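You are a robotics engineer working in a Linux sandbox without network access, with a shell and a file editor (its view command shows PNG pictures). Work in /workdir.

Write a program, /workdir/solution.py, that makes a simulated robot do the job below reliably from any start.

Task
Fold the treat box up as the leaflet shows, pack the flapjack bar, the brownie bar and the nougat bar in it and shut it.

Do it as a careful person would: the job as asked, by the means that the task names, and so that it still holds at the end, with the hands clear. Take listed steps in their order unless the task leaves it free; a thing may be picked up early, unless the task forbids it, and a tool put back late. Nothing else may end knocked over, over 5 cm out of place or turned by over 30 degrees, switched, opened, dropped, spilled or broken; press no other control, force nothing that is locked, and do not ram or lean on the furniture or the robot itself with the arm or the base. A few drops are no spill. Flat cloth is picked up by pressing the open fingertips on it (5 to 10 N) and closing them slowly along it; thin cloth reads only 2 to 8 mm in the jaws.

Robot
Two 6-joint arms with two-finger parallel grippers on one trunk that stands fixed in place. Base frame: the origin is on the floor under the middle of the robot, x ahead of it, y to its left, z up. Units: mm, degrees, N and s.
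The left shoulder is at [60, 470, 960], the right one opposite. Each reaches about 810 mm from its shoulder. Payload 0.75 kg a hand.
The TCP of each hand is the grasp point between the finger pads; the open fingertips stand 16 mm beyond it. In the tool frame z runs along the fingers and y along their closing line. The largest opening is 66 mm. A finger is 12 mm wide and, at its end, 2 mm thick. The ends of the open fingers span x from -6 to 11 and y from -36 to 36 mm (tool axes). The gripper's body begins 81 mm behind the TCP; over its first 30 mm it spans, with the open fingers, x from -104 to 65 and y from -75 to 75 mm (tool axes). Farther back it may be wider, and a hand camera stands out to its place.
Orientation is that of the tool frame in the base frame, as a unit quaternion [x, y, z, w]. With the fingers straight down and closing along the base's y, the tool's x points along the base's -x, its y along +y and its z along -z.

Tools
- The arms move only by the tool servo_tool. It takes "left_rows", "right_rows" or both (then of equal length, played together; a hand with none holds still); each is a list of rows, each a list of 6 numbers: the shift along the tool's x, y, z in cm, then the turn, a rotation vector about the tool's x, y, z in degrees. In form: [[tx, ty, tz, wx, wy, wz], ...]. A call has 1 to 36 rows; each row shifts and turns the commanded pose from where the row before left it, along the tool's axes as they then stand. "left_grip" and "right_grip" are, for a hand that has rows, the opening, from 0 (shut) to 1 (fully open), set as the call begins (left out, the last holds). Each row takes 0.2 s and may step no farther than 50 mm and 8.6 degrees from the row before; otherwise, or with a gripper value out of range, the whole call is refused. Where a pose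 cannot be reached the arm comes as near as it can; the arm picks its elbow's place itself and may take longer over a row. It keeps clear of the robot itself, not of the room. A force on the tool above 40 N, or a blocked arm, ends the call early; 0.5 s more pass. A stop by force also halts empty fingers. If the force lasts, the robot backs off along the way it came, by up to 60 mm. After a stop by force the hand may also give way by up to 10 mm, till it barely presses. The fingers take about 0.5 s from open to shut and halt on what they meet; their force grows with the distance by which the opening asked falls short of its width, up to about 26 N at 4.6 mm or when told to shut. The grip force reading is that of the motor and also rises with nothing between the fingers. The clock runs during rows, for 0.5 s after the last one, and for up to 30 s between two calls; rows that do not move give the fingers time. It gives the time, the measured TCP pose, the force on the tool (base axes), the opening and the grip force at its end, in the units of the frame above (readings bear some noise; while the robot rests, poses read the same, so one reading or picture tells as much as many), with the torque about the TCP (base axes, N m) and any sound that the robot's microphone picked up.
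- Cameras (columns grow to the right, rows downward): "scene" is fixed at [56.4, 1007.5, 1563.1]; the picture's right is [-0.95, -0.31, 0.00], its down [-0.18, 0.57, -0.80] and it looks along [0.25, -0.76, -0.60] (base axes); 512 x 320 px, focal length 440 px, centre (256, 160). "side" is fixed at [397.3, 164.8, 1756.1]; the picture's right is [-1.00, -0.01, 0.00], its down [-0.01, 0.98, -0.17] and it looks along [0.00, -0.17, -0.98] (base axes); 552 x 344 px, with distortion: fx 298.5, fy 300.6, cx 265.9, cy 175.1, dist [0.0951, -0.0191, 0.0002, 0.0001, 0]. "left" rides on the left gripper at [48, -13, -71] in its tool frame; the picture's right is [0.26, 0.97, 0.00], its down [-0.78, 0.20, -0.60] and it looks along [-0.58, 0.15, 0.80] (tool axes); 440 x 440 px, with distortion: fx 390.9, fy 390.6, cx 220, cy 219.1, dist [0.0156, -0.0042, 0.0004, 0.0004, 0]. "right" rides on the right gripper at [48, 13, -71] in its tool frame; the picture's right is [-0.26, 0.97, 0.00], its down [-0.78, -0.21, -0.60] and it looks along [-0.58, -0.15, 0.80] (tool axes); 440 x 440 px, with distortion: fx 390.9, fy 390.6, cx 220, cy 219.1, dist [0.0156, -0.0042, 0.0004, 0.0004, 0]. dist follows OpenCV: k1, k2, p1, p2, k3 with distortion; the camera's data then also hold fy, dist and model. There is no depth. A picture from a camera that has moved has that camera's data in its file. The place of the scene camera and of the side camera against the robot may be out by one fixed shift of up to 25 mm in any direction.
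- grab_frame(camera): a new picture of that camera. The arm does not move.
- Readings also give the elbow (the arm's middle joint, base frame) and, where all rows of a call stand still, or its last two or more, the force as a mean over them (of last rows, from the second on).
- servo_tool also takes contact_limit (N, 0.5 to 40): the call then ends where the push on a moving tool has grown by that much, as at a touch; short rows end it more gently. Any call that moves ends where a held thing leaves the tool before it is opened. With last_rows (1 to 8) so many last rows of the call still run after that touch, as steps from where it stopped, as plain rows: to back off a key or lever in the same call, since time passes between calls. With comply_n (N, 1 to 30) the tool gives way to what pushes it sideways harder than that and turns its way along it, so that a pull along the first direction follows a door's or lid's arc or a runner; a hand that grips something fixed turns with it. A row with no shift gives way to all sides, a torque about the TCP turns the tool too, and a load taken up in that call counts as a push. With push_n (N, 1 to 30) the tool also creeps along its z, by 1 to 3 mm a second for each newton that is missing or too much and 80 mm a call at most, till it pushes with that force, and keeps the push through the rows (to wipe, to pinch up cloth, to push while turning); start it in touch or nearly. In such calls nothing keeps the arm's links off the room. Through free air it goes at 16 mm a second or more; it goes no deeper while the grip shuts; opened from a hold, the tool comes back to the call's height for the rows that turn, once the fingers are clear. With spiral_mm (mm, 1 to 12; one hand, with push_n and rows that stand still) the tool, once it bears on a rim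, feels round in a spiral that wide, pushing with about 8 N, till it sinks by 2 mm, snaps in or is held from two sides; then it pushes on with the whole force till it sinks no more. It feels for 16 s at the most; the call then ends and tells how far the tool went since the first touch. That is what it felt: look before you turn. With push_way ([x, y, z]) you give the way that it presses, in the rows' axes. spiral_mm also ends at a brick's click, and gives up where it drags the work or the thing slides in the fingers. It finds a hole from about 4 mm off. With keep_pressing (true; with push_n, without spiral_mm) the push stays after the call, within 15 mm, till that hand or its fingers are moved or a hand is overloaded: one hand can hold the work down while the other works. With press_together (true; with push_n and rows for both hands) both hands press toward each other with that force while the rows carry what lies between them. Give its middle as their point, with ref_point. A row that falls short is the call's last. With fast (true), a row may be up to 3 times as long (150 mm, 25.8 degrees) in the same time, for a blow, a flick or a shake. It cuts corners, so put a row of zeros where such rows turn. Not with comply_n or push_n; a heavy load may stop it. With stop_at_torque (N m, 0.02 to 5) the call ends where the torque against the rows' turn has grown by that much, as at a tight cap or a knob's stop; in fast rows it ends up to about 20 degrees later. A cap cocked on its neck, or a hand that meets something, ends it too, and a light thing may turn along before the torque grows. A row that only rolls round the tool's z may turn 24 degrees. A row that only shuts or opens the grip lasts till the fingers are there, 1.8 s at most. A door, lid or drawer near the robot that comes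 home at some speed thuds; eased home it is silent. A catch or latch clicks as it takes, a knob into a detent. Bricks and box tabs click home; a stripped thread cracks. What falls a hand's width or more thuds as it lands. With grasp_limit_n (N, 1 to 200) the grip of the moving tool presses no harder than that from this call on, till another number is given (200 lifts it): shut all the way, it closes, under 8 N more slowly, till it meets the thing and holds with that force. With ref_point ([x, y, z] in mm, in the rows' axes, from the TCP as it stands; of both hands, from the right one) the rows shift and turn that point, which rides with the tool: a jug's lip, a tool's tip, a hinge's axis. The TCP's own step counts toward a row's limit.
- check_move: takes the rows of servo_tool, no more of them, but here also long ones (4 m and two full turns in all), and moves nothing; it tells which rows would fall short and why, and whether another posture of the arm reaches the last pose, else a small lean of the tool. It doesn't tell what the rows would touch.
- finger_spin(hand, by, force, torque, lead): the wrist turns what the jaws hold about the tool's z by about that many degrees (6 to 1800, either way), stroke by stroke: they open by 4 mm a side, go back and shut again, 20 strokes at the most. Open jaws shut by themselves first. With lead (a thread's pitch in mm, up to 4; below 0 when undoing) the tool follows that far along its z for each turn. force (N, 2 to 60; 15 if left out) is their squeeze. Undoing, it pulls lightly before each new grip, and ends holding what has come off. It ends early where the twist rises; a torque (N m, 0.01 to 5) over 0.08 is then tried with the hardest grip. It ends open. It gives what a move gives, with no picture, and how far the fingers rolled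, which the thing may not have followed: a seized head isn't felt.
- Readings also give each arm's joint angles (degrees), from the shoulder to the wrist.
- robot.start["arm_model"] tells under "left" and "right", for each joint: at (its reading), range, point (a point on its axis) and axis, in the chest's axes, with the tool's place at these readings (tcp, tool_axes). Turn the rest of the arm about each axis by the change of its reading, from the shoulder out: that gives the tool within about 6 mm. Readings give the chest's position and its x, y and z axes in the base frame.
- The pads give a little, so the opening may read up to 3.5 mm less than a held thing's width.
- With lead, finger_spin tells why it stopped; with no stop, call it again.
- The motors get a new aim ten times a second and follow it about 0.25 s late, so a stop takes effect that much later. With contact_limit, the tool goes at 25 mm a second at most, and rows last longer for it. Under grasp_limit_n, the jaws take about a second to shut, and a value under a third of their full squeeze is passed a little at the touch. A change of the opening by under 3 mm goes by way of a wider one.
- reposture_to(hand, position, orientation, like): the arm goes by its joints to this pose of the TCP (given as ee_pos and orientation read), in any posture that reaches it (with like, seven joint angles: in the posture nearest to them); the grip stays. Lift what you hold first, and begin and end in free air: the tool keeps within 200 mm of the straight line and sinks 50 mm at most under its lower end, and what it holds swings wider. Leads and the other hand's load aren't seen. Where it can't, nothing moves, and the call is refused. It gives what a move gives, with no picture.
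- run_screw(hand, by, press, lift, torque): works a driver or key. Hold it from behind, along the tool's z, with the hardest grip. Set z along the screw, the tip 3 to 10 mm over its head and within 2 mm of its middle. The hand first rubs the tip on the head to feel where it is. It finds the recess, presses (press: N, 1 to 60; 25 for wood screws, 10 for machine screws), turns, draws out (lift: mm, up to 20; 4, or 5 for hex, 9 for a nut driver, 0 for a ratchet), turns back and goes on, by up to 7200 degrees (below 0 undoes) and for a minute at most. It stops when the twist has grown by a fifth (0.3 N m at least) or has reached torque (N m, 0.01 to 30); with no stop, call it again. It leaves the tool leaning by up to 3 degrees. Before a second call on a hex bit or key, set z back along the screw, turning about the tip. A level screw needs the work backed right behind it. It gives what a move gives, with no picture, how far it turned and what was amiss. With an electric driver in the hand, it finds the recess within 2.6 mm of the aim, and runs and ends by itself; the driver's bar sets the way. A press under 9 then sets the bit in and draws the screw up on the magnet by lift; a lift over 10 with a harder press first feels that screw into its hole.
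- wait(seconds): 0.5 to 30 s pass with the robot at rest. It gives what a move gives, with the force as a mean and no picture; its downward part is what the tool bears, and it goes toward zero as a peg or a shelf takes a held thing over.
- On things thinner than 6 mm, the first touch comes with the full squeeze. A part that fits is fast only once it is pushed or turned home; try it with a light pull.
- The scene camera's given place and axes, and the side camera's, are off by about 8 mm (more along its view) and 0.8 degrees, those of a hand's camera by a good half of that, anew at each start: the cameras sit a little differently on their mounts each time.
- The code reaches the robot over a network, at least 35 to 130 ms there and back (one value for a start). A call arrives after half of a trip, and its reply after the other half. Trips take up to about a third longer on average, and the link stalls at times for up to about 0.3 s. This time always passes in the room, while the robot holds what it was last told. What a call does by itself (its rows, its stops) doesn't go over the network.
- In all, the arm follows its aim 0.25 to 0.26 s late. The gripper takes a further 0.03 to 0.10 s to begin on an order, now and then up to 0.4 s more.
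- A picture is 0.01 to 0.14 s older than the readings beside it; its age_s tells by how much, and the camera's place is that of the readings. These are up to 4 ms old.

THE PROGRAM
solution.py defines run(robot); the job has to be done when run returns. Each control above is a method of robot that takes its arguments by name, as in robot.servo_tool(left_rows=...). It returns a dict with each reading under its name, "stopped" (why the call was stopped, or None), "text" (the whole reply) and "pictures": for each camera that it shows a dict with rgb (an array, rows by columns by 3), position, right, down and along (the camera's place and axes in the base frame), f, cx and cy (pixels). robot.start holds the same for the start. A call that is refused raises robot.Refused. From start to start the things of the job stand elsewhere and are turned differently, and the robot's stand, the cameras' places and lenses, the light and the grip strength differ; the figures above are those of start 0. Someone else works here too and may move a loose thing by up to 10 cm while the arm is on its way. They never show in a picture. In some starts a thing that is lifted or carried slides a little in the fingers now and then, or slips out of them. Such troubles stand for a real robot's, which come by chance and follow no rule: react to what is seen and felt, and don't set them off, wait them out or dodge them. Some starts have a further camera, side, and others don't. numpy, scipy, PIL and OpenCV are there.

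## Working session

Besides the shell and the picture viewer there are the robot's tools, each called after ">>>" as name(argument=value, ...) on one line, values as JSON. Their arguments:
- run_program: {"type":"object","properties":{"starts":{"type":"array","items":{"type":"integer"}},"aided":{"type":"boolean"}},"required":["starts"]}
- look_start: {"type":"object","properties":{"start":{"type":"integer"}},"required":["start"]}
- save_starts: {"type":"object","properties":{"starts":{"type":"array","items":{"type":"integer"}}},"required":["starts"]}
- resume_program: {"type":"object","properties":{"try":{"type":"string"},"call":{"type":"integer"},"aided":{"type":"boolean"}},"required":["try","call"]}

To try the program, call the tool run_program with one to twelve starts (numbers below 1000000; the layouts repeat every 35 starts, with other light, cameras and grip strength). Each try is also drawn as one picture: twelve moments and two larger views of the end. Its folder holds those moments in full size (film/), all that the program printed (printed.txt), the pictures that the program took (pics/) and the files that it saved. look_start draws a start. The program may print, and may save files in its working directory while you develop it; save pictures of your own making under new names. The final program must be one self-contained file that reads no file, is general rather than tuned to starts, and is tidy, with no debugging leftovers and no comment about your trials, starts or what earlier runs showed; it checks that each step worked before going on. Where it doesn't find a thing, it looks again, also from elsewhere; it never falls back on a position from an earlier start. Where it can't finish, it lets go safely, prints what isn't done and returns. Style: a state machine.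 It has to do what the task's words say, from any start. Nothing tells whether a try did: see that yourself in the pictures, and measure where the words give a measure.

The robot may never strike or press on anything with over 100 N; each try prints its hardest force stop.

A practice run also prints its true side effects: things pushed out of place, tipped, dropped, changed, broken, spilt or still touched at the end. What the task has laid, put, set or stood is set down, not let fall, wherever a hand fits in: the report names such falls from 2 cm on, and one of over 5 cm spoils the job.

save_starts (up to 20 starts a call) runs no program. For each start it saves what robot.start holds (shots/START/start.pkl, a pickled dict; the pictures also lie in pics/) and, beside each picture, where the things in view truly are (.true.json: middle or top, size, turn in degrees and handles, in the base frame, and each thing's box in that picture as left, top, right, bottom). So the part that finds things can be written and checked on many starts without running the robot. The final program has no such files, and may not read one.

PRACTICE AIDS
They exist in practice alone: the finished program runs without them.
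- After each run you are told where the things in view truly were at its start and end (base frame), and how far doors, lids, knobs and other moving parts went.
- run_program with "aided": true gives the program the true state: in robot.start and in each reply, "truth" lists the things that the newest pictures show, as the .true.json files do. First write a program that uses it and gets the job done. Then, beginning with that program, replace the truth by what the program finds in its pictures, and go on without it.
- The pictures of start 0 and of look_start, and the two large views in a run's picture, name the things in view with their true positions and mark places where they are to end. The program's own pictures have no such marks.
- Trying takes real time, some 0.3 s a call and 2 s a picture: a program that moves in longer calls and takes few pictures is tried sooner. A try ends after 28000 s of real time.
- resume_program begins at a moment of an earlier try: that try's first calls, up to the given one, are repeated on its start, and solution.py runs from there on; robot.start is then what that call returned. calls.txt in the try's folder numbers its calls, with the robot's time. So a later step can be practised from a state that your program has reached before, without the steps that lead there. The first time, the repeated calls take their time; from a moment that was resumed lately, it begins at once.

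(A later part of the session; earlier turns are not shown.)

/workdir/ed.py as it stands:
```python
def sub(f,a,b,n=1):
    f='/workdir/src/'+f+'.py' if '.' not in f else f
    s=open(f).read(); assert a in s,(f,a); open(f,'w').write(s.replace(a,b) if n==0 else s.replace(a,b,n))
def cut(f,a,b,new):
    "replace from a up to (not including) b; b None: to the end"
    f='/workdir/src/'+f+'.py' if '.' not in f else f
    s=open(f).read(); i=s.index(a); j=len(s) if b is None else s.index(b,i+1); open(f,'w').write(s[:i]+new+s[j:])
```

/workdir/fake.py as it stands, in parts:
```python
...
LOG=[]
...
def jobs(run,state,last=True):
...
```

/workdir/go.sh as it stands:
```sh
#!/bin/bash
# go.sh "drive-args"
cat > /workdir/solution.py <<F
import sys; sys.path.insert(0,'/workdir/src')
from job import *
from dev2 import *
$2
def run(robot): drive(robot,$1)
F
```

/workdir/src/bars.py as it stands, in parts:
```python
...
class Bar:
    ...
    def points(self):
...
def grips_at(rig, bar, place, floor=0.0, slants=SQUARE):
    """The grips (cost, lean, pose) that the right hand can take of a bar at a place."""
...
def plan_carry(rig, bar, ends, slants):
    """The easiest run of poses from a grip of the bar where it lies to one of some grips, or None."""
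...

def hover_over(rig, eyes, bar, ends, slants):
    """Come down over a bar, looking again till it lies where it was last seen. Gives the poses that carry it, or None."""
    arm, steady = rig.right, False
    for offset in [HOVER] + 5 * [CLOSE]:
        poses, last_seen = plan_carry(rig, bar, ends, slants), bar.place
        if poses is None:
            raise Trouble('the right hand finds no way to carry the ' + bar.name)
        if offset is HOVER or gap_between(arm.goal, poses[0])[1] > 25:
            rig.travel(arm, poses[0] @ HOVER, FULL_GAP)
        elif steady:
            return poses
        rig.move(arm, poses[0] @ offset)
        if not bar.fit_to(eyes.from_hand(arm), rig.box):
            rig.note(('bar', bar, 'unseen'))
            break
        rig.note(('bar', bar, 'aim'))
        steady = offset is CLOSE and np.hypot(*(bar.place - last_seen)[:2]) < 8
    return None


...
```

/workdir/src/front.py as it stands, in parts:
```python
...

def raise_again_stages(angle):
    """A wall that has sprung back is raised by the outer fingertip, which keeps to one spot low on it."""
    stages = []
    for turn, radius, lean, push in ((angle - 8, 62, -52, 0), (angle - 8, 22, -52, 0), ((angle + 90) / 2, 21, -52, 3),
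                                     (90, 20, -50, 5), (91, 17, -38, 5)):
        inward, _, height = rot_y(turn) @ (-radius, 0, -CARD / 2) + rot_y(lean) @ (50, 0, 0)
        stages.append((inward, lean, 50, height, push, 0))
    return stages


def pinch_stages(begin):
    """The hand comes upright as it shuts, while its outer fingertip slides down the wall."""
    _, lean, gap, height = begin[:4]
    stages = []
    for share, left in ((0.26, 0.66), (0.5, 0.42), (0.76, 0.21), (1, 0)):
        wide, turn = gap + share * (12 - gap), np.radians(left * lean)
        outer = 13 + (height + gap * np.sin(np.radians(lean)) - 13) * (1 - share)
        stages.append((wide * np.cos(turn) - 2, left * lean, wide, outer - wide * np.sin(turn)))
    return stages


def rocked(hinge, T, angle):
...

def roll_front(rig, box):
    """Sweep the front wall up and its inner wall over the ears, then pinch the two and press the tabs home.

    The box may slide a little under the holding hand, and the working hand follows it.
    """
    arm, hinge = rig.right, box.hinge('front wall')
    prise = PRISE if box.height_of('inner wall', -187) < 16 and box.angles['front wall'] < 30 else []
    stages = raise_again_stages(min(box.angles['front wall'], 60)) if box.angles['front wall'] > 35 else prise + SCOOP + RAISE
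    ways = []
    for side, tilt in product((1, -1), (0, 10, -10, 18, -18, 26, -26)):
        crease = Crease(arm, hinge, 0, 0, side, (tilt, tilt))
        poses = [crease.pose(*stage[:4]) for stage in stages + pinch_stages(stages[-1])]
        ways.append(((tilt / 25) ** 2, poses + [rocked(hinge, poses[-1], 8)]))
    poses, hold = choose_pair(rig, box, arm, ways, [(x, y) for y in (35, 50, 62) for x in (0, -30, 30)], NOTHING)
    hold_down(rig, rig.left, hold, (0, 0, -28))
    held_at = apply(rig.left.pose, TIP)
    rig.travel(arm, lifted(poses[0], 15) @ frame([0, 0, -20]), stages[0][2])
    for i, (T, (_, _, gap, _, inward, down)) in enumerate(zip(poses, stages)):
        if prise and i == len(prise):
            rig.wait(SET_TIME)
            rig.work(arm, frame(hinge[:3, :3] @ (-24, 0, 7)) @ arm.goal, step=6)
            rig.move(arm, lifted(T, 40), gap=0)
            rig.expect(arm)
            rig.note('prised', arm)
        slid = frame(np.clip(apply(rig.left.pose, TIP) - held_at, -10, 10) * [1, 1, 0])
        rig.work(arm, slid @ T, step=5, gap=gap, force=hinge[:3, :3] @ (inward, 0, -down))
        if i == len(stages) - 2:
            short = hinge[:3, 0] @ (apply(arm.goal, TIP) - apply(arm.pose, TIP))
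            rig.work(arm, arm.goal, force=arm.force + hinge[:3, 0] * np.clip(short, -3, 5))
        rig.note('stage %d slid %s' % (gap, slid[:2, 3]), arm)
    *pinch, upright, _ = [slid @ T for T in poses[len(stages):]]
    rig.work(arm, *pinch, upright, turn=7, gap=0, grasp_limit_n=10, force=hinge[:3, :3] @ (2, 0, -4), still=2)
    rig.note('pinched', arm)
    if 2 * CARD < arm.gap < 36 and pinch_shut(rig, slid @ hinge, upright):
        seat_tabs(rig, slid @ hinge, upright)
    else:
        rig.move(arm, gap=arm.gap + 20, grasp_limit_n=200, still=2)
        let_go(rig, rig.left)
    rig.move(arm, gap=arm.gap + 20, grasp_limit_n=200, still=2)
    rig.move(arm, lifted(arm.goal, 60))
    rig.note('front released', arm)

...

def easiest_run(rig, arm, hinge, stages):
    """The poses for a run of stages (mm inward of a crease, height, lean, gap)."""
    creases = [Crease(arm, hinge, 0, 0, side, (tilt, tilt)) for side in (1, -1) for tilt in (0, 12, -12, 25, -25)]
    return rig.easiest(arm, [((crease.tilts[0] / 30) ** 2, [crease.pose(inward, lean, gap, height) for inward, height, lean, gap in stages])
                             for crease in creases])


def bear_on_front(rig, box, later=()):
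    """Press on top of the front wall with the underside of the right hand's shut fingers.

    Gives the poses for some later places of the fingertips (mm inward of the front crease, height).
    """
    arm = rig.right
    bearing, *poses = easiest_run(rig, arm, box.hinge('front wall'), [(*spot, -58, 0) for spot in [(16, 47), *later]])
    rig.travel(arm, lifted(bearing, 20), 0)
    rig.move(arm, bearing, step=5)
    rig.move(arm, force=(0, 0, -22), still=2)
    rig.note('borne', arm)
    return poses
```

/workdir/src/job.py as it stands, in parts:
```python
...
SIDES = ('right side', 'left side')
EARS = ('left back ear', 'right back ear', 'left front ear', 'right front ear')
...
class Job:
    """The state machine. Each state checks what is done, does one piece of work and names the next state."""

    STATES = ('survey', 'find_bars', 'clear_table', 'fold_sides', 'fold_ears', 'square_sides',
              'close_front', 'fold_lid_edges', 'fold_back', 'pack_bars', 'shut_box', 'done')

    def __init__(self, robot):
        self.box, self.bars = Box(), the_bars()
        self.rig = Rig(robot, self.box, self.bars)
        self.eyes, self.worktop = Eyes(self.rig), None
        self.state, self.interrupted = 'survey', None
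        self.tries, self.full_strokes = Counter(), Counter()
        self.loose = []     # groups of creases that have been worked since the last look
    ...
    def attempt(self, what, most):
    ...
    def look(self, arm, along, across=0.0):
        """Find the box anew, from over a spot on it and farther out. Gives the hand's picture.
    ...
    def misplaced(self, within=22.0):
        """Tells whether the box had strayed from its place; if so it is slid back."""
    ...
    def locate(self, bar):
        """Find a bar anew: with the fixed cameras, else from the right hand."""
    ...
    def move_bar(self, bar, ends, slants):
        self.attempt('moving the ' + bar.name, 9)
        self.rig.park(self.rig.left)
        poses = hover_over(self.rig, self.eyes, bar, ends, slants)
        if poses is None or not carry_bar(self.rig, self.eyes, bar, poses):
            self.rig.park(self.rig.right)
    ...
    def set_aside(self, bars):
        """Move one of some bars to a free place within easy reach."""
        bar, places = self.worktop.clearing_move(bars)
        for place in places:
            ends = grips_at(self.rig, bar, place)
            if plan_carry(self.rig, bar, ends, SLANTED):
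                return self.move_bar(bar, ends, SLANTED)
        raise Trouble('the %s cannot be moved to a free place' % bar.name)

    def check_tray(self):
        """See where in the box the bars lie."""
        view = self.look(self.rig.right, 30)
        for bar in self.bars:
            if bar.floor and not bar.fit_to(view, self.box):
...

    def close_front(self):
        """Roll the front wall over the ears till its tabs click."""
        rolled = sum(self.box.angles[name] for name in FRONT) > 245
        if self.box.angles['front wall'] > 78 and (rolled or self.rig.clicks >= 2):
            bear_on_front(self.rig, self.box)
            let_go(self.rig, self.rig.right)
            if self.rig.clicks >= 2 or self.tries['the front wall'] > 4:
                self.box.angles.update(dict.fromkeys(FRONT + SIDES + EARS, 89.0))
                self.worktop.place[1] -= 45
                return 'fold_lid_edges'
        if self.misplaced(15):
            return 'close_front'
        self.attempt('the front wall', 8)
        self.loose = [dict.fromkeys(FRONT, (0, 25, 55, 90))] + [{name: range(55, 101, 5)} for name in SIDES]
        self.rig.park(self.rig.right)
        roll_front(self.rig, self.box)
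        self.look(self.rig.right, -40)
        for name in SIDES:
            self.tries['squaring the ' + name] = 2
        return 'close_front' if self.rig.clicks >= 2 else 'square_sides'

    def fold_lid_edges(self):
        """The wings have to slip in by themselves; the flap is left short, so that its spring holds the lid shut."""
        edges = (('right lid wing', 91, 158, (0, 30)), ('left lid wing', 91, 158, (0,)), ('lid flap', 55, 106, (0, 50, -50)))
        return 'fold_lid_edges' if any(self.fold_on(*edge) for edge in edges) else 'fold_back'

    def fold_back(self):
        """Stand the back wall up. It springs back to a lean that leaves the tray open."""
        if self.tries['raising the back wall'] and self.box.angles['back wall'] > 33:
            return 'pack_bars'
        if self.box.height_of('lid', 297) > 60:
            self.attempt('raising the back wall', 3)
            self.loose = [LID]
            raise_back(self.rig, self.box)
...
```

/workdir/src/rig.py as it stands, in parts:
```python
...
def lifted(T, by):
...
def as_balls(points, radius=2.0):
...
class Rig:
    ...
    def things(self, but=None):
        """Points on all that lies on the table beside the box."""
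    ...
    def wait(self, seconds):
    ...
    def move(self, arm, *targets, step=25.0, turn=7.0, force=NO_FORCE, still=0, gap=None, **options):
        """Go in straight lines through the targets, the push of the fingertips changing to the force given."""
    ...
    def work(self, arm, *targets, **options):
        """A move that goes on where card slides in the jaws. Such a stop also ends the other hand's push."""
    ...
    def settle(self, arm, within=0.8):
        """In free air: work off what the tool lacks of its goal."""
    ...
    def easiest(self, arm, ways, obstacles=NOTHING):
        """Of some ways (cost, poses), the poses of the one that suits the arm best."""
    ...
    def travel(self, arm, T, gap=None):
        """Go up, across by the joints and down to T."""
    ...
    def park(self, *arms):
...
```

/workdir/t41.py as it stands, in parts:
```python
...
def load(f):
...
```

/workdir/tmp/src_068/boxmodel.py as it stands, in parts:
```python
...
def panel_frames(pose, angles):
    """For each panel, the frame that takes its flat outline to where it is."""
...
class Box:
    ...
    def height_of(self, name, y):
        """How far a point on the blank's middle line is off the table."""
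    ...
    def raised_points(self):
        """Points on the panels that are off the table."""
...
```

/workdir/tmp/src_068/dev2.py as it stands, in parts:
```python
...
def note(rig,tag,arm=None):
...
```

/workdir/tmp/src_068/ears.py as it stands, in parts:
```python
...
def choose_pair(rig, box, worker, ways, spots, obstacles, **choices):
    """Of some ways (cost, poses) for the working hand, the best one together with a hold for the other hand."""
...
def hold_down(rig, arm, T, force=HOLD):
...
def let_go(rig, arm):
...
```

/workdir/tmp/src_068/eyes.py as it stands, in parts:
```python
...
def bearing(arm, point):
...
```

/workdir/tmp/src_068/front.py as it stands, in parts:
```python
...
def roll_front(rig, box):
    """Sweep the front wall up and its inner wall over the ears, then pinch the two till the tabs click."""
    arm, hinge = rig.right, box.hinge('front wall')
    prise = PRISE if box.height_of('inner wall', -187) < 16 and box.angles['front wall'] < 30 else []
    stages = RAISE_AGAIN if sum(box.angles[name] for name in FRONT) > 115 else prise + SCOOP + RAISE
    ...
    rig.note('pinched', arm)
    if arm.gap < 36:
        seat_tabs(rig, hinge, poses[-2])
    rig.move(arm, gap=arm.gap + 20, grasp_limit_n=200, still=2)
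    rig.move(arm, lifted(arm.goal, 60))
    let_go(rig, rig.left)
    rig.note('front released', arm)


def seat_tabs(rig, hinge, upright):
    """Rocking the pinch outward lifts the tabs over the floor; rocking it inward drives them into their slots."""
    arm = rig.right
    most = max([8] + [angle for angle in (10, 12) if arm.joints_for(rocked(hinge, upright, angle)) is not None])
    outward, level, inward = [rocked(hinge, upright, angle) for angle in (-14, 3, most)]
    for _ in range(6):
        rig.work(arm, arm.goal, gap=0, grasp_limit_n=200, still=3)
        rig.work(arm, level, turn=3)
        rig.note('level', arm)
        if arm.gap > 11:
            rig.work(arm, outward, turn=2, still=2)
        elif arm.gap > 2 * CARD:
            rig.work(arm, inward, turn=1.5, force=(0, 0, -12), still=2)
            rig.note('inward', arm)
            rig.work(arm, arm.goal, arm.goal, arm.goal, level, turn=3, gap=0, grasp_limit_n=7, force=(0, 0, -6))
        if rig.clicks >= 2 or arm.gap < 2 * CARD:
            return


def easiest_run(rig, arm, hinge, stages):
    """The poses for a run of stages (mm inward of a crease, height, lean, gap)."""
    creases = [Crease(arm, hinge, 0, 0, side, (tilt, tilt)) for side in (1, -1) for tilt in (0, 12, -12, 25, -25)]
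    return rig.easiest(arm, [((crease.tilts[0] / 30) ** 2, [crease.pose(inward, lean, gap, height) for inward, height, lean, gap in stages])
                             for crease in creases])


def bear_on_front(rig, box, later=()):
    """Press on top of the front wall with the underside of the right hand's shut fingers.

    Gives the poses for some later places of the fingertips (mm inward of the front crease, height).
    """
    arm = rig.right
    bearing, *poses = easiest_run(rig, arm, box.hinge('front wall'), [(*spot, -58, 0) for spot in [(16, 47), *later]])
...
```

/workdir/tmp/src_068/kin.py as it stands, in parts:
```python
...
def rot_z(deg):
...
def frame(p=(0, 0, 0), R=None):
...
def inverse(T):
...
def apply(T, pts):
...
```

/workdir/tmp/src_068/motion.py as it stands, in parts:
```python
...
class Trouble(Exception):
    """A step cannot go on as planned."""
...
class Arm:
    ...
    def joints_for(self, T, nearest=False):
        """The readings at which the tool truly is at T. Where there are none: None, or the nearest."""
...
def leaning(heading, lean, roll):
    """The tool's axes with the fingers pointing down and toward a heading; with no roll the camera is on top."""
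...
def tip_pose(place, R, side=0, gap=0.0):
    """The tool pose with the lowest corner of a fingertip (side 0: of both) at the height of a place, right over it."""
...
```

```bash
cd /workdir && cat > /tmp/e.py <<'E'
from ed import *
cut('front','\n\ndef raise_again_stages','def pinch_stages','''FLATTEN = [(-66, 22), (-80, 14), (-90, 1)]


''')
sub('front','''    prise = PRISE if box.height_of('inner wall', -187) < 16 and box.angles['front wall'] < 30 else []
    stages = raise_again_stages(min(box.angles['front wall'], 60)) if box.angles['front wall'] > 35 else prise + SCOOP + RAISE
    ways = []
''','''    stages, ways = flat * PRISE + SCOOP + RAISE, []
''')
sub('front','def roll_front(rig, box):','def roll_front(rig, box, flat):')
sub('front','if prise and i == len(prise):','if flat and i == len(PRISE):')
sub('front',"then pinch the two and press the tabs home.\n\n    The box","then pinch the two till the tabs click.\n\n    An edge that lies flat is first prised up. The box")
sub('front',"under the holding hand, and the working hand follows it.","under the holding hand; the working hand follows it.")
cut('front',"    if 2 * CARD < arm.gap < 36 and pinch_shut","def easiest_run",'''    if arm.gap < 36:
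        seat_tabs(rig, slid @ hinge, upright)
    rig.move(arm, gap=arm.gap + 20, grasp_limit_n=200, still=2)
    rig.move(arm, lifted(arm.goal, 60))
    let_go(rig, rig.left)
    rig.note('front released', arm)


def seat_tabs(rig, hinge, upright):
    """Rocking the pinch outward lifts the tabs over the floor; rocking it inward drives them into their slots."""
    arm = rig.right
    most = max([8] + [angle for angle in (10, 12) if arm.joints_for(rocked(hinge, upright, angle)) is not None])
    outward, level, inward = [rocked(hinge, upright, angle) for angle in (-14, 3, most)]
    for _ in range(8):
        rig.work(arm, arm.goal, gap=0, grasp_limit_n=200, still=3)
        rig.work(arm, level, turn=3)
        rig.note('level', arm)
        if arm.gap > 11.5:
            rig.work(arm, outward, turn=2, still=2)
        elif arm.gap > 2 * CARD:
            rig.work(arm, inward, turn=1.5, force=(0, 0, -14), still=2)
            rig.note('inward', arm)
            rig.work(arm, arm.goal, arm.goal, arm.goal, level, turn=3, gap=0, grasp_limit_n=7, force=(0, 0, -6))
        if rig.clicks >= 2 or arm.gap < 2 * CARD:
            return


def flatten_front(rig, box):
    """Sweep a front wall that has sprung open back onto the table, so that it can be rolled afresh."""
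    arm, hinge = rig.right, box.hinge('front wall')
    edge = apply(inverse(hinge) @ panel_frames(box.pose, box.angles)['inner wall'], [0, -190, 0])[0]
    path = [(np.clip(edge + 45, -30, 65), 22)] + FLATTEN
    poses = easiest_run(rig, arm, hinge, [(inward, height, -16, 0) for inward, height in path])
    hold_down(rig, rig.left, choose_pair(rig, box, arm, [(0, poses)], BEHIND_FRONT, NOTHING)[1])
    rig.travel(arm, lifted(poses[0], 50), 0)
    if rig.move(arm, *poses, step=6) and rig.move(arm, force=(0, 0, -12)):
        rig.wait(2 * SET_TIME)
    rig.note('flattened', arm)
    for hand in (arm, rig.left):
        let_go(rig, hand)


''')
sub('front',"[(x, y) for y in (35, 50, 62) for x in (0, -30, 30)]","BEHIND_FRONT")
sub('front',"FLATTEN = [(-66, 22), (-80, 14), (-90, 1)]\n","FLATTEN = [(-66, 22), (-80, 14), (-90, 1)]\nBEHIND_FRONT = [(x, y) for y in (35, 50, 62) for x in (0, -30, 30)] + [(0, 115)]\n")
cut('job','    def close_front','    def fold_lid_edges','''    def close_front(self):
        """Roll the front wall over the ears till its tabs click."""
        bend = sum(self.box.angles[name] for name in FRONT)
        if self.box.angles['front wall'] > 78 and (bend > 245 or self.rig.clicks >= 2):
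            return 'press_front'
        if self.misplaced(15):
            return 'close_front'
        self.attempt('the front wall', 12)
        self.loose = FRONT_AND_SIDES
        self.rig.park(self.rig.right)
        if bend > 60:
            flatten_front(self.rig, self.box)
        else:
            roll_front(self.rig, self.box, bool(self.box.height_of('inner wall', -187) < 9 + 7 * (self.tries['the front wall'] % 3 == 1)))
        self.look(self.rig.right, -40)
        for name in SIDES:
            self.tries['squaring the ' + name] = 2
        return 'square_sides' if bend > 60 else 'close_front'

    def press_front(self):
        """Press the tabs right home. A wall that stays up through three presses holds, heard or not."""
        self.attempt('pressing the front wall', 9)
        bear_on_front(self.rig, self.box)
        let_go(self.rig, self.rig.right)
        if self.rig.clicks < 2 and self.tries['pressing the front wall'] % 4:
            self.loose = FRONT_AND_SIDES
            self.look(self.rig.right, -40)
            return 'close_front'
        self.box.angles.update(dict.fromkeys(FRONT + SIDES + EARS, 89.0))
        self.worktop.place[1] -= 45
        return 'fold_lid_edges'

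''')
sub('job',"LID = {","FRONT_AND_SIDES = [dict.fromkeys(FRONT, (0, 25, 55, 90))] + [{name: range(55, 101, 5)} for name in SIDES]\nLID = {")
sub('job',"'close_front', 'fold_lid_edges', 'fold_back'","'close_front', 'press_front', 'fold_lid_edges', 'fold_back'")
sub('front',"rig.move(arm, force=(0, 0, -22), still=2)","rig.move(arm, force=(0, 0, -22))\n    rig.move(arm, force=arm.firm, still=2)")
sub('dev2',"WATCH={","WATCH={'press_front':['front wall','wall top','inner wall'],")
# dragging a far bar
sub('bars','def hover_over(','''def draw_nearer(rig, bar):
    """Lay the fingertips lightly on a bar that is too far off to be gripped, and draw it toward the shoulder."""
    arm, ways = rig.right, []
    others = cKDTree(np.r_[rig.things(bar), apply(rig.box.pose, PANEL_POINTS['base'])][:, :2])
    for swing, lean, way, far in product((0, 20, -20), (35, 45, 52), (0, 25, -25, 50, -50), (80, 55, 30)):
        T = tip_pose(bar.points.mean(0), leaning(bearing(arm, bar.place) + swing, lean, 0), 0, 20)
        pull = rot_z(bearing(arm, bar.place) + way) @ (-far, 0, 0)
        if min(others.query((bar.points + share * pull)[:, :2])[0].min() for share in (0.5, 1)) > 14:
            ways.append((abs(swing) / 100 - far * np.cos(np.radians(way)) / 50, [T @ frame([0, 0, -30]), T, frame(pull) @ T]))
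    above, on, drawn = rig.easiest(arm, ways, as_balls(rig.box.raised_points()))
    rig.travel(arm, above, 20)
    rig.settle(arm)
    rig.move(arm, on, step=5)
    rig.move(arm, force=(0, 0, -GENTLE))
    rig.note(('bar', bar, 'touched'), arm)
    rig.move(arm, drawn, step=8, force=arm.force)
    rig.note(('bar', bar, 'drawn'), arm)
    let_go(rig, arm)


def hover_over(''')
sub('job','''        for place in places:
            ends = grips_at(self.rig, bar, place)
            if plan_carry(self.rig, bar, ends, SLANTED):
                return self.move_bar(bar, ends, SLANTED)
        raise Trouble('the %s cannot be moved to a free place' % bar.name)
''','''        for place in places:
            ends = grips_at(self.rig, bar, place)
            if plan_carry(self.rig, bar, ends, SLANTED if self.tries['moving the ' + bar.name] % 3 < 2 else SQUARE):
                return self.move_bar(bar, ends, SLANTED)
        self.attempt('moving the ' + bar.name, 12)
        self.rig.park(self.rig.left)
        draw_nearer(self.rig, bar)
        self.rig.park(self.rig.right)
        return self.locate(bar)
''')
sub('job',"self.attempt('moving the ' + bar.name, 9)","self.attempt('moving the ' + bar.name, 12)")
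sub('job','"""Move one of some bars to a free place within easy reach."""','"""Move one of some bars to a free place within easy reach. One that cannot be gripped is drawn nearer."""')
E
PYTHONPATH=. python3 /tmp/e.py && cat > t44.py <<'E'
from fake import *
for n,j in jobs('068','close_front',False):
    print(n[9:],end=' ')
    for A in ((0,0,0),(52,37,70),(66,50,62),(30,50,10)):
        LOG.clear(); t=time.time(); j.box.angles.update(zip(FRONT,A))
        try: j.rig.park(j.rig.right); flatten_front(j.rig,j.box) if A[0] else roll_front(j.rig,j.box,True); print(' room %d'%min(LOG),end='')
        except Trouble as e: print(' ',e,end='')
    print()
j=pickle.load(open('runs/068_start63/job824.pkl','rb')); draw_nearer(j.rig,j.bars[2]); print(j.rig.right.goal[:3,3])
E
python3 t44.py
```

```text
22  room 13 room 7 room -7 room 40
35  room 13 room 7 room 2 room 40
37  room 13 room 7 room 2 room 40
39  room 13 room 7 room 2 room 40
40  room 13 room 7 room 2 room 40
45  room 13 room 7 room 2 room 40
46  room 13 room 7 room 2 room 40
47  room 13 room 7 room 2 room 40
49  room 13 room 7 room 2 room 40
63  room 13 room 7 room 59 room 40
66  room 13 room 7 room 2 room 40
67  room 13 room 7 room 2 room 40
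[ 608.  -186.8  843.5]
```

```bash
cd /workdir && cat > /tmp/e.py <<'E'
from ed import *
sub('front',"choose_pair(rig, box, arm, [(0, poses)], BEHIND_FRONT, NOTHING)[1])\n    rig.travel(arm, lifted(poses[0], 50), 0)","choose_pair(rig, box, arm, [(0, 3 * [above] + poses)], BEHIND_FRONT, NOTHING)[1])\n    rig.travel(arm, above, 0)")
sub('front',"for inward, height in path])\n","for inward, height in path])\n    above = lifted(poses[0], 60)\n")
sub('job',"self.tries['pressing the front wall'] % 4","self.tries['pressing the front wall'] < 4")
sub('job',"self.attempt('pressing the front wall', 9)","self.attempt('pressing the front wall', 6)")
E
PYTHONPATH=. python3 /tmp/e.py && python3 t44.py | head -3 && ./go.sh "" "
import front,job as JJ
JJ.SLANTED=SQUARE
real=front.seat_tabs; count=[0]
def spoil(rig,hinge,upright):
    count[0]+=1
    kind=int(rig.robot.start['left_ee_pos'][0]*10)%2
    if count[0]>1: return real(rig,hinge,upright)
    arm=rig.right
    for _ in range(3*kind):
        rig.work(arm, arm.goal, gap=0, grasp_limit_n=200, still=3)
        if arm.gap<12: return
        rig.work(arm, rocked(hinge,upright,-14), turn=2, still=2)
front.seat_tabs=spoil
"
```

```text
22  room 13 room 32 room 59 room 42
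35  room 13 room 32 room 60 room 42
37  room 13 room 32 room 60 room 42
```

>>> run_program(starts=[45,54,69,44,63,39,22,35,49,43,64,36], aided=true)

```text
start 45: the program ran to its end; ended at 180 s after 86 calls; force stops 0; side effects: none; picture: runs/069_start45/film.png
truly, at the start (base frame, mm): treat box middle [430.0, 15.0, 741.0], turned -11.0 degrees; flapjack bar middle [433.0, -239.0, 750.0], turned -38.0 degrees; treat box inside top [431.0, 17.0, 743.0], turned -11.0 degrees; brownie bar middle [566.0, -161.0, 752.0], turned -169.0 degrees; nougat bar middle [668.0, -121.0, 749.0], turned -77.0 degrees; treat box inner wall middle [398.0, -147.0, 741.0], turned to -0.0 degrees (shut 90.0, open 0.0); treat box wall top middle [404.0, -121.0, 741.0], turned to -0.0 degrees (shut 90.0, open 0.0); treat box left side middle [312.0, 38.0, 741.0], turned to 0.0 degrees (shut 90.0, open 0.0); treat box right front ear middle [527.0, -119.0, 741.0], turned to -0.0 degrees (shut 90.0, open 0.0); treat box front wall middle [409.0, -94.0, 741.0], turned to -0.0 degrees (shut 90.0, open 0.0); treat box left back ear middle [333.0, 146.0, 741.0], turned to 0.0 degrees (shut 90.0, open 0.0); treat box left front ear middle [290.0, -72.0, 741.0], turned to -0.0 degrees (shut 90.0, open 0.0); treat box back wall middle [452.0, 124.0, 741.0], turned to -0.0 degrees (shut 90.0, open 0.0); treat box left lid wing middle [364.0, 252.0, 741.0], turned to 0.0 degrees (shut 90.0, open 0.0); treat box right side middle [549.0, -8.0, 741.0], turned to -0.0 degrees (shut 90.0, open 0.0); treat box lid middle [472.0, 227.0, 741.0], turned to 0.0 degrees (shut 90.0, open 0.0)
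truly, at the end (base frame, mm): treat box middle [430.0, 15.0, 741.0], turned -11.0 degrees; flapjack bar middle [433.0, -239.0, 750.0], turned -38.0 degrees; treat box inside top [431.0, 17.0, 743.0], turned -11.0 degrees; brownie bar middle [566.0, -161.0, 752.0], turned -169.0 degrees; nougat bar middle [668.0, -121.0, 749.0], turned -77.0 degrees; treat box lid flap middle [491.0, 326.0, 741.0], turned to 0.0 degrees (shut 90.0, open 0.0); thumb screw middle [575.0, 515.0, 763.0], turned 90.0 degrees; treat box lid middle [472.0, 227.0, 741.0], turned to 0.0 degrees (shut 90.0, open 0.0); treat box left lid wing middle [364.0, 252.0, 741.0], turned to 0.0 degrees (shut 90.0, open 0.0); treat box right lid wing middle [581.0, 209.0, 741.0], turned to 0.0 degrees (shut 90.0, open 0.0); treat box right front ear middle [527.0, -119.0, 741.0], turned to -0.0 degrees (shut 90.0, open 0.0); parts pad middle [515.0, 590.0, 750.0], turned -90.0 degrees; face plate middle [440.0, 620.0, 761.0], turned -90.0 degrees; treat box inner wall middle [398.0, -147.0, 741.0], turned to -0.0 degrees (shut 90.0, open 0.0); camera cover middle [543.0, 620.0, 755.0], turned -90.0 degrees; treat box wall top middle [404.0, -121.0, 741.0], turned to -0.0 degrees (shut 90.0, open 0.0)
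truly, parts that move: treat box inner wall turns from 90 (shut) to 0 (open) degrees: -0 at the start, -0 to -0 on the way, -0 at the end; treat box wall top turns from 90 (shut) to 0 (open) degrees: -0 at the start, -0 to -0 on the way, -0 at the end; treat box left side turns from 90 (shut) to 0 (open) degrees: 0 at the start, 0 to 0 on the way, 0 at the end; treat box right front ear turns from 90 (shut) to 0 (open) degrees: -0 at the start, -0 to -0 on the way, -0 at the end; treat box front wall turns from 90 (shut) to 0 (open) degrees: -0 at the start, -0 to -0 on the way, -0 at the end; treat box left back ear turns from 90 (shut) to 0 (open) degrees: 0 at the start, 0 to 0 on the way, 0 at the end; treat box left front ear turns from 90 (shut) to 0 (open) degrees: -0 at the start, -0 to -0 on the way, -0 at the end; treat box back wall turns from 90 (shut) to 0 (open) degrees: -0 at the start, -0 to -0 on the way, -0 at the end

start 54: the program ran to its end; ended at 1638 s after 715 calls; force stops 0; side effects: none; picture: runs/069_start54/film.png
truly, at the start (base frame, mm): treat box middle [400.0, 18.0, 741.0], turned -18.0 degrees; flapjack bar middle [327.0, -229.0, 750.0], turned -131.0 degrees; treat box inside top [401.0, 20.0, 743.0], turned -18.0 degrees; brownie bar middle [451.0, -283.0, 750.0], turned 150.0 degrees; nougat bar middle [644.0, -171.0, 749.0], turned -62.0 degrees; treat box left side middle [286.0, 56.0, 741.0], turned to 0.0 degrees (shut 90.0, open 0.0); treat box left back ear middle [321.0, 161.0, 741.0], turned to 0.0 degrees (shut 90.0, open 0.0); treat box back wall middle [435.0, 123.0, 741.0], turned to -0.0 degrees (shut 90.0, open 0.0); treat box front wall middle [365.0, -87.0, 741.0], turned to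 -0.0 degrees (shut 90.0, open 0.0); treat box left front ear middle [250.0, -50.0, 741.0], turned to -0.0 degrees (shut 90.0, open 0.0); treat box wall top middle [356.0, -113.0, 741.0], turned to -0.0 degrees (shut 90.0, open 0.0); treat box right side middle [515.0, -20.0, 741.0], turned to 0.0 degrees (shut 90.0, open 0.0); treat box inner wall middle [348.0, -138.0, 741.0], turned to 0.0 degrees (shut 90.0, open 0.0); treat box right back ear middle [549.0, 85.0, 741.0], turned to 0.0 degrees (shut 90.0, open 0.0); treat box lid middle [469.0, 223.0, 741.0], turned to 0.0 degrees (shut 90.0, open 0.0); treat box left lid wing middle [365.0, 261.0, 741.0], turned to 0.0 degrees (shut 90.0, open 0.0)
truly, at the end (base frame, mm): treat box middle [398.0, 58.0, 741.0], turned 0.0 degrees; flapjack bar middle [327.0, -229.0, 750.0], turned -131.0 degrees; treat box inside top [399.0, 59.0, 743.0], turned 0.0 degrees; brownie bar middle [451.0, -283.0, 750.0], turned 150.0 degrees; nougat bar middle [644.0, -171.0, 749.0], turned -62.0 degrees; thumb screw middle [465.0, 465.0, 763.0], turned 90.0 degrees; thumb screw middle [525.0, 465.0, 763.0], turned 90.0 degrees; treat box lid flap middle [401.0, 375.0, 742.0], turned to 0.2 degrees (shut 90.0, open 0.0); treat box right lid wing middle [511.0, 276.0, 742.0], turned to 0.2 degrees (shut 90.0, open 0.0); treat box lid middle [400.0, 274.0, 742.0], turned to -0.0 degrees (shut 90.0, open 0.0); parts pad middle [465.0, 540.0, 750.0], turned -90.0 degrees; camera cover middle [493.0, 570.0, 755.0], turned -90.0 degrees; face plate middle [390.0, 570.0, 761.0], turned -90.0 degrees; treat box right back ear middle [473.0, 141.0, 770.0], turned to 88.4 degrees (shut 90.0, open 0.0); treat box left lid wing middle [289.0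, 278.0, 742.0], turned to 0.1 degrees (shut 90.0, open 0.0); treat box back wall middle [399.0, 168.0, 742.0], turned to 0.0 degrees (shut 90.0, open 0.0)
truly, parts that move: treat box left side turns from 90 (shut) to 0 (open) degrees: 0 at the start, 0 to 142.1 on the way, 79.3 at the end; treat box left back ear turns from 90 (shut) to 0 (open) degrees: 0 at the start, -18 to 153.5 on the way, 89.1 at the end; treat box back wall turns from 90 (shut) to 0 (open) degrees: -0 at the start, -0.2 to 3.9 on the way, 0 at the end; treat box front wall turns from 90 (shut) to 0 (open) degrees: -0 at the start, -0.1 to 14.6 on the way, 2.8 at the end; treat box left front ear turns from 90 (shut) to 0 (open) degrees: -0 at the start, -18 to 145.8 on the way, 85 at the end; treat box wall top turns from 90 (shut) to 0 (open) degrees: -0 at the start, -0.2 to 157.2 on the way, 22 at the end; treat box right side turns from 90 (shut) to 0 (open) degrees: 0 at the start, 0 to 144.8 on the way, 79.7 at the end; treat box inner wall turns from 90 (shut) to 0 (open) degrees: 0 at the start, -0.6 to 15 on the way, 1.3 at the end
Giving up on the front wall. Not done: close front, press front, fold lid edges, fold back, pack bars, shut box.

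start 69: the program ran to its end; ended at 157 s after 83 calls; force stops 0; side effects: none; picture: runs/069_start69/film.png
truly, at the start (base frame, mm): treat box middle [375.0, 82.0, 742.0], turned -22.0 degrees; flapjack bar middle [319.0, -158.0, 752.0], turned 19.0 degrees; treat box inside top [376.0, 83.0, 743.0], turned -22.0 degrees; brownie bar middle [635.0, -184.0, 750.0], turned 121.0 degrees; nougat bar middle [489.0, -184.0, 749.0], turned 20.0 degrees; treat box left side middle [263.0, 128.0, 742.0], turned to -0.0 degrees (shut 90.0, open 0.0); treat box front wall middle [333.0, -21.0, 742.0], turned to -0.0 degrees (shut 90.0, open 0.0); treat box back wall middle [417.0, 184.0, 742.0], turned to -0.0 degrees (shut 90.0, open 0.0); treat box wall top middle [322.0, -46.0, 742.0], turned to -0.0 degrees (shut 90.0, open 0.0); treat box left front ear middle [221.0, 24.0, 742.0], turned to 0.0 degrees (shut 90.0, open 0.0); treat box right side middle [487.0, 36.0, 742.0], turned to -0.0 degrees (shut 90.0, open 0.0); treat box left back ear middle [305.0, 229.0, 742.0], turned to 0.0 degrees (shut 90.0, open 0.0); treat box inner wall middle [312.0, -71.0, 741.0], turned to -0.0 degrees (shut 90.0, open 0.0); treat box right front ear middle [444.0, -68.0, 742.0], turned to 0.0 degrees (shut 90.0, open 0.0); treat box right back ear middle [528.0, 138.0, 742.0], turned to 0.0 degrees (shut 90.0, open 0.0); treat box lid middle [457.0, 282.0, 741.0], turned to 0.0 degrees (shut 90.0, open 0.0)
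truly, at the end (base frame, mm): treat box middle [375.0, 82.0, 742.0], turned -22.0 degrees; flapjack bar middle [319.0, -158.0, 752.0], turned 19.0 degrees; treat box inside top [376.0, 83.0, 743.0], turned -22.0 degrees; brownie bar middle [635.0, -184.0, 750.0], turned 121.0 degrees; nougat bar middle [489.0, -184.0, 749.0], turned 20.0 degrees; treat box lid flap middle [495.0, 375.0, 742.0], turned to -0.0 degrees (shut 90.0, open 0.0); thumb screw middle [475.0, 515.0, 763.0], turned 90.0 degrees; thumb screw middle [415.0, 515.0, 763.0], turned 90.0 degrees; treat box lid middle [457.0, 282.0, 741.0], turned to 0.0 degrees (shut 90.0, open 0.0); treat box left lid wing middle [356.0, 327.0, 742.0], turned to 0.0 degrees (shut 90.0, open 0.0); treat box right lid wing middle [561.0, 243.0, 741.0], turned to -0.0 degrees (shut 90.0, open 0.0); box leaflet middle [699.0, 183.0, 873.0], turned -88.0 degrees; treat box back wall middle [417.0, 184.0, 742.0], turned to -0.0 degrees (shut 90.0, open 0.0); parts pad middle [415.0, 590.0, 750.0], turned -90.0 degrees; camera cover middle [443.0, 620.0, 755.0], turned -90.0 degrees; treat box left back ear middle [305.0, 229.0, 742.0], turned to 0.0 degrees (shut 90.0, open 0.0)
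truly, parts that move: treat box left side turns from 90 (shut) to 0 (open) degrees: -0 at the start, -0 to -0 on the way, -0 at the end; treat box front wall turns from 90 (shut) to 0 (open) degrees: -0 at the start, -0 to -0 on the way, -0 at the end; treat box back wall turns from 90 (shut) to 0 (open) degrees: -0 at the start, -0 to -0 on the way, -0 at the end; treat box wall top turns from 90 (shut) to 0 (open) degrees: -0 at the start, -0 to -0 on the way, -0 at the end; treat box left front ear turns from 90 (shut) to 0 (open) degrees: 0 at the start, 0 to 0 on the way, 0 at the end; treat box right side turns from 90 (shut) to 0 (open) degrees: -0 at the start, -0 to -0 on the way, -0 at the end; treat box left back ear turns from 90 (shut) to 0 (open) degrees: 0 at the start, 0 to 0 on the way, 0 at the end; treat box inner wall turns from 90 (shut) to 0 (open) degrees: -0 at the start, -0 to -0 on the way, -0 at the end

start 44: the program ran to its end; ended at 1633 s after 707 calls; force stops 0; side effects: none; picture: runs/069_start44/film.png
truly, at the start (base frame, mm): treat box middle [406.0, 39.0, 741.0], turned 31.0 degrees; flapjack bar middle [317.0, -278.0, 750.0], turned 64.0 degrees; treat box inside top [405.0, 40.0, 743.0], turned 31.0 degrees; brownie bar middle [458.0, -238.0, 750.0], turned 166.0 degrees; nougat bar middle [658.0, -259.0, 749.0], turned 110.0 degrees; treat box back wall middle [349.0, 134.0, 741.0], turned to -0.0 degrees (shut 90.0, open 0.0); treat box left side middle [302.0, -24.0, 741.0], turned to 0.0 degrees (shut 90.0, open 0.0); treat box left back ear middle [246.0, 71.0, 741.0], turned to 0.0 degrees (shut 90.0, open 0.0); treat box left front ear middle [361.0, -120.0, 741.0], turned to -0.0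 degrees (shut 90.0, open 0.0); treat box front wall middle [463.0, -56.0, 741.0], turned to -0.0 degrees (shut 90.0, open 0.0); treat box right side middle [509.0, 101.0, 741.0], turned to 0.0 degrees (shut 90.0, open 0.0); treat box right back ear middle [452.0, 195.0, 741.0], turned to 0.0 degrees (shut 90.0, open 0.0); treat box lid middle [294.0, 224.0, 741.0], turned to -0.0 degrees (shut 90.0, open 0.0); treat box left lid wing middle [198.0, 169.0, 741.0], turned to 0.0 degrees (shut 90.0, open 0.0); treat box wall top middle [477.0, -80.0, 741.0], turned to -0.0 degrees (shut 90.0, open 0.0); treat box inner wall middle [491.0, -103.0, 741.0], turned to -0.0 degrees (shut 90.0, open 0.0)
truly, at the end (base frame, mm): treat box middle [400.0, 67.0, 741.0], turned 0.0 degrees; flapjack bar middle [317.0, -278.0, 750.0], turned 64.0 degrees; treat box inside top [400.0, 68.0, 743.0], turned 0.0 degrees; brownie bar middle [458.0, -238.0, 750.0], turned 166.0 degrees; nougat bar middle [658.0, -259.0, 749.0], turned 110.0 degrees; thumb screw middle [465.0, 465.0, 763.0], turned 90.0 degrees; thumb screw middle [525.0, 465.0, 763.0], turned 90.0 degrees; treat box lid flap middle [403.0, 384.0, 742.0], turned to 0.3 degrees (shut 90.0, open 0.0); treat box right lid wing middle [512.0, 285.0, 742.0], turned to 0.2 degrees (shut 90.0, open 0.0); treat box lid middle [402.0, 283.0, 742.0], turned to -0.0 degrees (shut 90.0, open 0.0); parts pad middle [465.0, 540.0, 750.0], turned -90.0 degrees; camera cover middle [493.0, 570.0, 755.0], turned -90.0 degrees; face plate middle [390.0, 570.0, 761.0], turned -90.0 degrees; treat box right back ear middle [474.0, 150.0, 769.0], turned to 88.7 degrees (shut 90.0, open 0.0); treat box left lid wing middle [291.0, 287.0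, 742.0], turned to 0.2 degrees (shut 90.0, open 0.0); treat box back wall middle [401.0, 177.0, 742.0], turned to 0.0 degrees (shut 90.0, open 0.0)
truly, parts that move: treat box back wall turns from 90 (shut) to 0 (open) degrees: -0 at the start, -0.1 to 3.4 on the way, 0 at the end; treat box left side turns from 90 (shut) to 0 (open) degrees: 0 at the start, 0 to 142.9 on the way, 79.7 at the end; treat box left back ear turns from 90 (shut) to 0 (open) degrees: 0 at the start, -19 to 150.1 on the way, 87 at the end; treat box left front ear turns from 90 (shut) to 0 (open) degrees: -0 at the start, -19 to 146.6 on the way, 85.5 at the end; treat box front wall turns from 90 (shut) to 0 (open) degrees: -0 at the start, -0.1 to 18.8 on the way, 4.2 at the end; treat box right side turns from 90 (shut) to 0 (open) degrees: 0 at the start, 0 to 146.8 on the way, 81.4 at the end; treat box right back ear turns from 90 (shut) to 0 (open) degrees: 0 at the start, -28.9 to 153 on the way, 88.7 at the end; treat box lid turns from 90 (shut) to 0 (open) degrees: -0 at the start, -0.3 to 0.5 on the way, -0 at the end
Giving up on the front wall. Not done: close front, press front, fold lid edges, fold back, pack bars, shut box.

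start 63: the program ran to its end; ended at 1725 s after 775 calls; force stops 0; side effects: none; picture: runs/069_start63/film.png
truly, at the start (base frame, mm): treat box middle [354.0, 94.0, 742.0], turned 33.0 degrees; flapjack bar middle [312.0, -193.0, 750.0], turned -26.0 degrees; treat box inside top [353.0, 95.0, 743.0], turned 33.0 degrees; brownie bar middle [644.0, -185.0, 750.0], turned -34.0 degrees; nougat bar middle [444.0, -188.0, 749.0], turned 180.0 degrees; treat box left front ear middle [315.0, -66.0, 742.0], turned to -0.0 degrees (shut 90.0, open 0.0); treat box left back ear middle [193.0, 120.0, 742.0], turned to -0.0 degrees (shut 90.0, open 0.0); treat box left side middle [253.0, 28.0, 742.0], turned to -0.0 degrees (shut 90.0, open 0.0); treat box back wall middle [294.0, 187.0, 742.0], turned to -0.1 degrees (shut 90.0, open 0.0); treat box inner wall middle [445.0, -44.0, 742.0], turned to 0.0 degrees (shut 90.0, open 0.0); treat box wall top middle [430.0, -22.0, 742.0], turned to 0.0 degrees (shut 90.0, open 0.0); treat box front wall middle [415.0, 1.0, 742.0], turned to 0.0 degrees (shut 90.0, open 0.0); treat box left lid wing middle [142.0, 217.0, 741.0], turned to 0.0 degrees (shut 90.0, open 0.0); treat box lid middle [236.0, 275.0, 741.0], turned to 0.1 degrees (shut 90.0, open 0.0); treat box right back ear middle [395.0, 252.0, 742.0], turned to -0.0 degrees (shut 90.0, open 0.0); treat box right side middle [455.0, 160.0, 742.0], turned to -0.0 degrees (shut 90.0, open 0.0)
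truly, at the end (base frame, mm): treat box middle [397.0, 18.0, 741.0], turned 1.0 degrees; flapjack bar middle [312.0, -193.0, 750.0], turned -26.0 degrees; treat box inside top [397.0, 20.0, 743.0], turned 1.0 degrees; brownie bar middle [644.0, -185.0, 750.0], turned -34.0 degrees; nougat bar middle [444.0, -188.0, 749.0], turned 180.0 degrees; treat box lid flap middle [394.0, 266.0, 896.0], turned to 51.3 degrees (shut 90.0, open 0.0); treat box right lid wing middle [484.0, 196.0, 841.0], turned to 96.4 degrees (shut 90.0, open 0.0); treat box left lid wing middle [305.0, 194.0, 841.0], turned to 99.2 degrees (shut 90.0, open 0.0); treat box wall top middle [398.0, -65.0, 790.0], turned to 88.7 degrees (shut 90.0, open 0.0); treat box lid middle [394.0, 204.0, 825.0], turned to -0.3 degrees (shut 90.0, open 0.0); treat box left side middle [300.0, 17.0, 766.0], turned to 89.1 degrees (shut 90.0, open 0.0); treat box left back ear middle [326.0, 101.0, 766.0], turned to 87.8 degrees (shut 90.0, open 0.0); treat box inner wall middle [398.0, -62.0, 766.0], turned to 90.5 degrees (shut 90.0, open 0.0); treat box front wall middle [398.0, -69.0, 766.0], turned to 89.4 degrees (shut 90.0, open 0.0); treat box left front ear middle [330.0, -66.0, 766.0], turned to 89.6 degrees (shut 90.0, open 0.0); treat box right back ear middle [465.0, 103.0, 766.0], turned to 88.5 degrees (shut 90.0, open 0.0)
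truly, parts that move: treat box left front ear turns from 90 (shut) to 0 (open) degrees: -0 at the start, -11.4 to 145.4 on the way, 89.6 at the end; treat box left back ear turns from 90 (shut) to 0 (open) degrees: -0 at the start, -11.4 to 150.3 on the way, 87.8 at the end; treat box left side turns from 90 (shut) to 0 (open) degrees: -0 at the start, -0 to 139.6 on the way, 89.1 at the end; treat box back wall turns from 90 (shut) to 0 (open) degrees: -0.1 at the start, -0.2 to 90.5 on the way, 40 at the end; treat box inner wall turns from 90 (shut) to 0 (open) degrees: 0 at the start, 0 to 111.5 on the way, 90.5 at the end; treat box wall top turns from 90 (shut) to 0 (open) degrees: 0 at the start, -6.3 to 97.9 on the way, 88.7 at the end; treat box front wall turns from 90 (shut) to 0 (open) degrees: 0 at the start, -0.1 to 90.9 on the way, 89.4 at the end; treat box left lid wing turns from 90 (shut) to 0 (open) degrees: 0 at the start, 0 to 167.3 on the way, 99.2 at the end

start 39: the program ran to its end; ended at 180 s after 88 calls; force stops 0; side effects: none; picture: runs/069_start39/film.png
truly, at the start (base frame, mm): treat box middle [401.0, 48.0, 741.0], turned 4.0 degrees; flapjack bar middle [337.0, -173.0, 752.0], turned 42.0 degrees; treat box inside top [401.0, 50.0, 743.0], turned 4.0 degrees; brownie bar middle [468.0, -188.0, 752.0], turned 67.0 degrees; nougat bar middle [657.0, -158.0, 749.0], turned 159.0 degrees; treat box left back ear middle [273.0, 150.0, 741.0], turned to 0.0 degrees (shut 90.0, open 0.0); treat box back wall middle [394.0, 159.0, 741.0], turned to 0.0 degrees (shut 90.0, open 0.0); treat box left side middle [280.0, 40.0, 741.0], turned to 0.0 degrees (shut 90.0, open 0.0); treat box inner wall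 middle [412.0, -116.0, 741.0], turned to -0.0 degrees (shut 90.0, open 0.0); treat box wall top middle [410.0, -90.0, 742.0], turned to -0.0 degrees (shut 90.0, open 0.0); treat box left lid wing middle [276.0, 260.0, 741.0], turned to 0.0 degrees (shut 90.0, open 0.0); treat box front wall middle [408.0, -62.0, 742.0], turned to 0.0 degrees (shut 90.0, open 0.0); treat box lid middle [386.0, 264.0, 741.0], turned to 0.0 degrees (shut 90.0, open 0.0); treat box left front ear middle [288.0, -72.0, 741.0], turned to -0.0 degrees (shut 90.0, open 0.0); treat box right back ear middle [514.0, 166.0, 741.0], turned to 0.0 degrees (shut 90.0, open 0.0); treat box right side middle [521.0, 56.0, 741.0], turned to -0.0 degrees (shut 90.0, open 0.0)
truly, at the end (base frame, mm): treat box middle [401.0, 48.0, 741.0], turned 4.0 degrees; flapjack bar middle [337.0, -173.0, 752.0], turned 42.0 degrees; treat box inside top [401.0, 50.0, 743.0], turned 4.0 degrees; brownie bar middle [468.0, -188.0, 752.0], turned 67.0 degrees; nougat bar middle [657.0, -158.0, 749.0], turned 159.0 degrees; treat box lid flap middle [380.0, 365.0, 741.0], turned to 0.0 degrees (shut 90.0, open 0.0); treat box right lid wing middle [497.0, 275.0, 741.0], turned to 0.0 degrees (shut 90.0, open 0.0); treat box lid middle [386.0, 264.0, 741.0], turned to 0.0 degrees (shut 90.0, open 0.0); treat box right back ear middle [514.0, 166.0, 741.0], turned to 0.0 degrees (shut 90.0, open 0.0); treat box inner wall middle [412.0, -116.0, 741.0], turned to -0.0 degrees (shut 90.0, open 0.0); treat box wall top middle [410.0, -90.0, 742.0], turned to -0.0 degrees (shut 90.0, open 0.0); treat box back wall middle [394.0, 159.0, 741.0], turned to 0.0 degrees (shut 90.0, open 0.0); treat box left lid wing middle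 [276.0, 260.0, 741.0], turned to 0.0 degrees (shut 90.0, open 0.0); treat box front wall middle [408.0, -62.0, 742.0], turned to 0.0 degrees (shut 90.0, open 0.0); treat box right front ear middle [529.0, -56.0, 742.0], turned to -0.0 degrees (shut 90.0, open 0.0); parts pad middle [465.0, 640.0, 750.0], turned -90.0 degrees
truly, parts that move: treat box left back ear turns from 90 (shut) to 0 (open) degrees: 0 at the start, 0 to 0 on the way, 0 at the end; treat box back wall turns from 90 (shut) to 0 (open) degrees: 0 at the start, 0 to 0 on the way, 0 at the end; treat box left side turns from 90 (shut) to 0 (open) degrees: 0 at the start, 0 to 0 on the way, 0 at the end; treat box inner wall turns from 90 (shut) to 0 (open) degrees: -0 at the start, -0 to -0 on the way, -0 at the end; treat box wall top turns from 90 (shut) to 0 (open) degrees: -0 at the start, -0 to -0 on the way, -0 at the end; treat box left lid wing turns from 90 (shut) to 0 (open) degrees: 0 at the start, 0 to 0 on the way, 0 at the end; treat box front wall turns from 90 (shut) to 0 (open) degrees: 0 at the start, 0 to 0 on the way, 0 at the end; treat box lid turns from 90 (shut) to 0 (open) degrees: 0 at the start, 0 to 0 on the way, 0 at the end

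start 22: the program ran to its end; ended at 2061 s after 914 calls; force stops 1, the hardest at 40 N; side effects: none; picture: runs/069_start22/film.png
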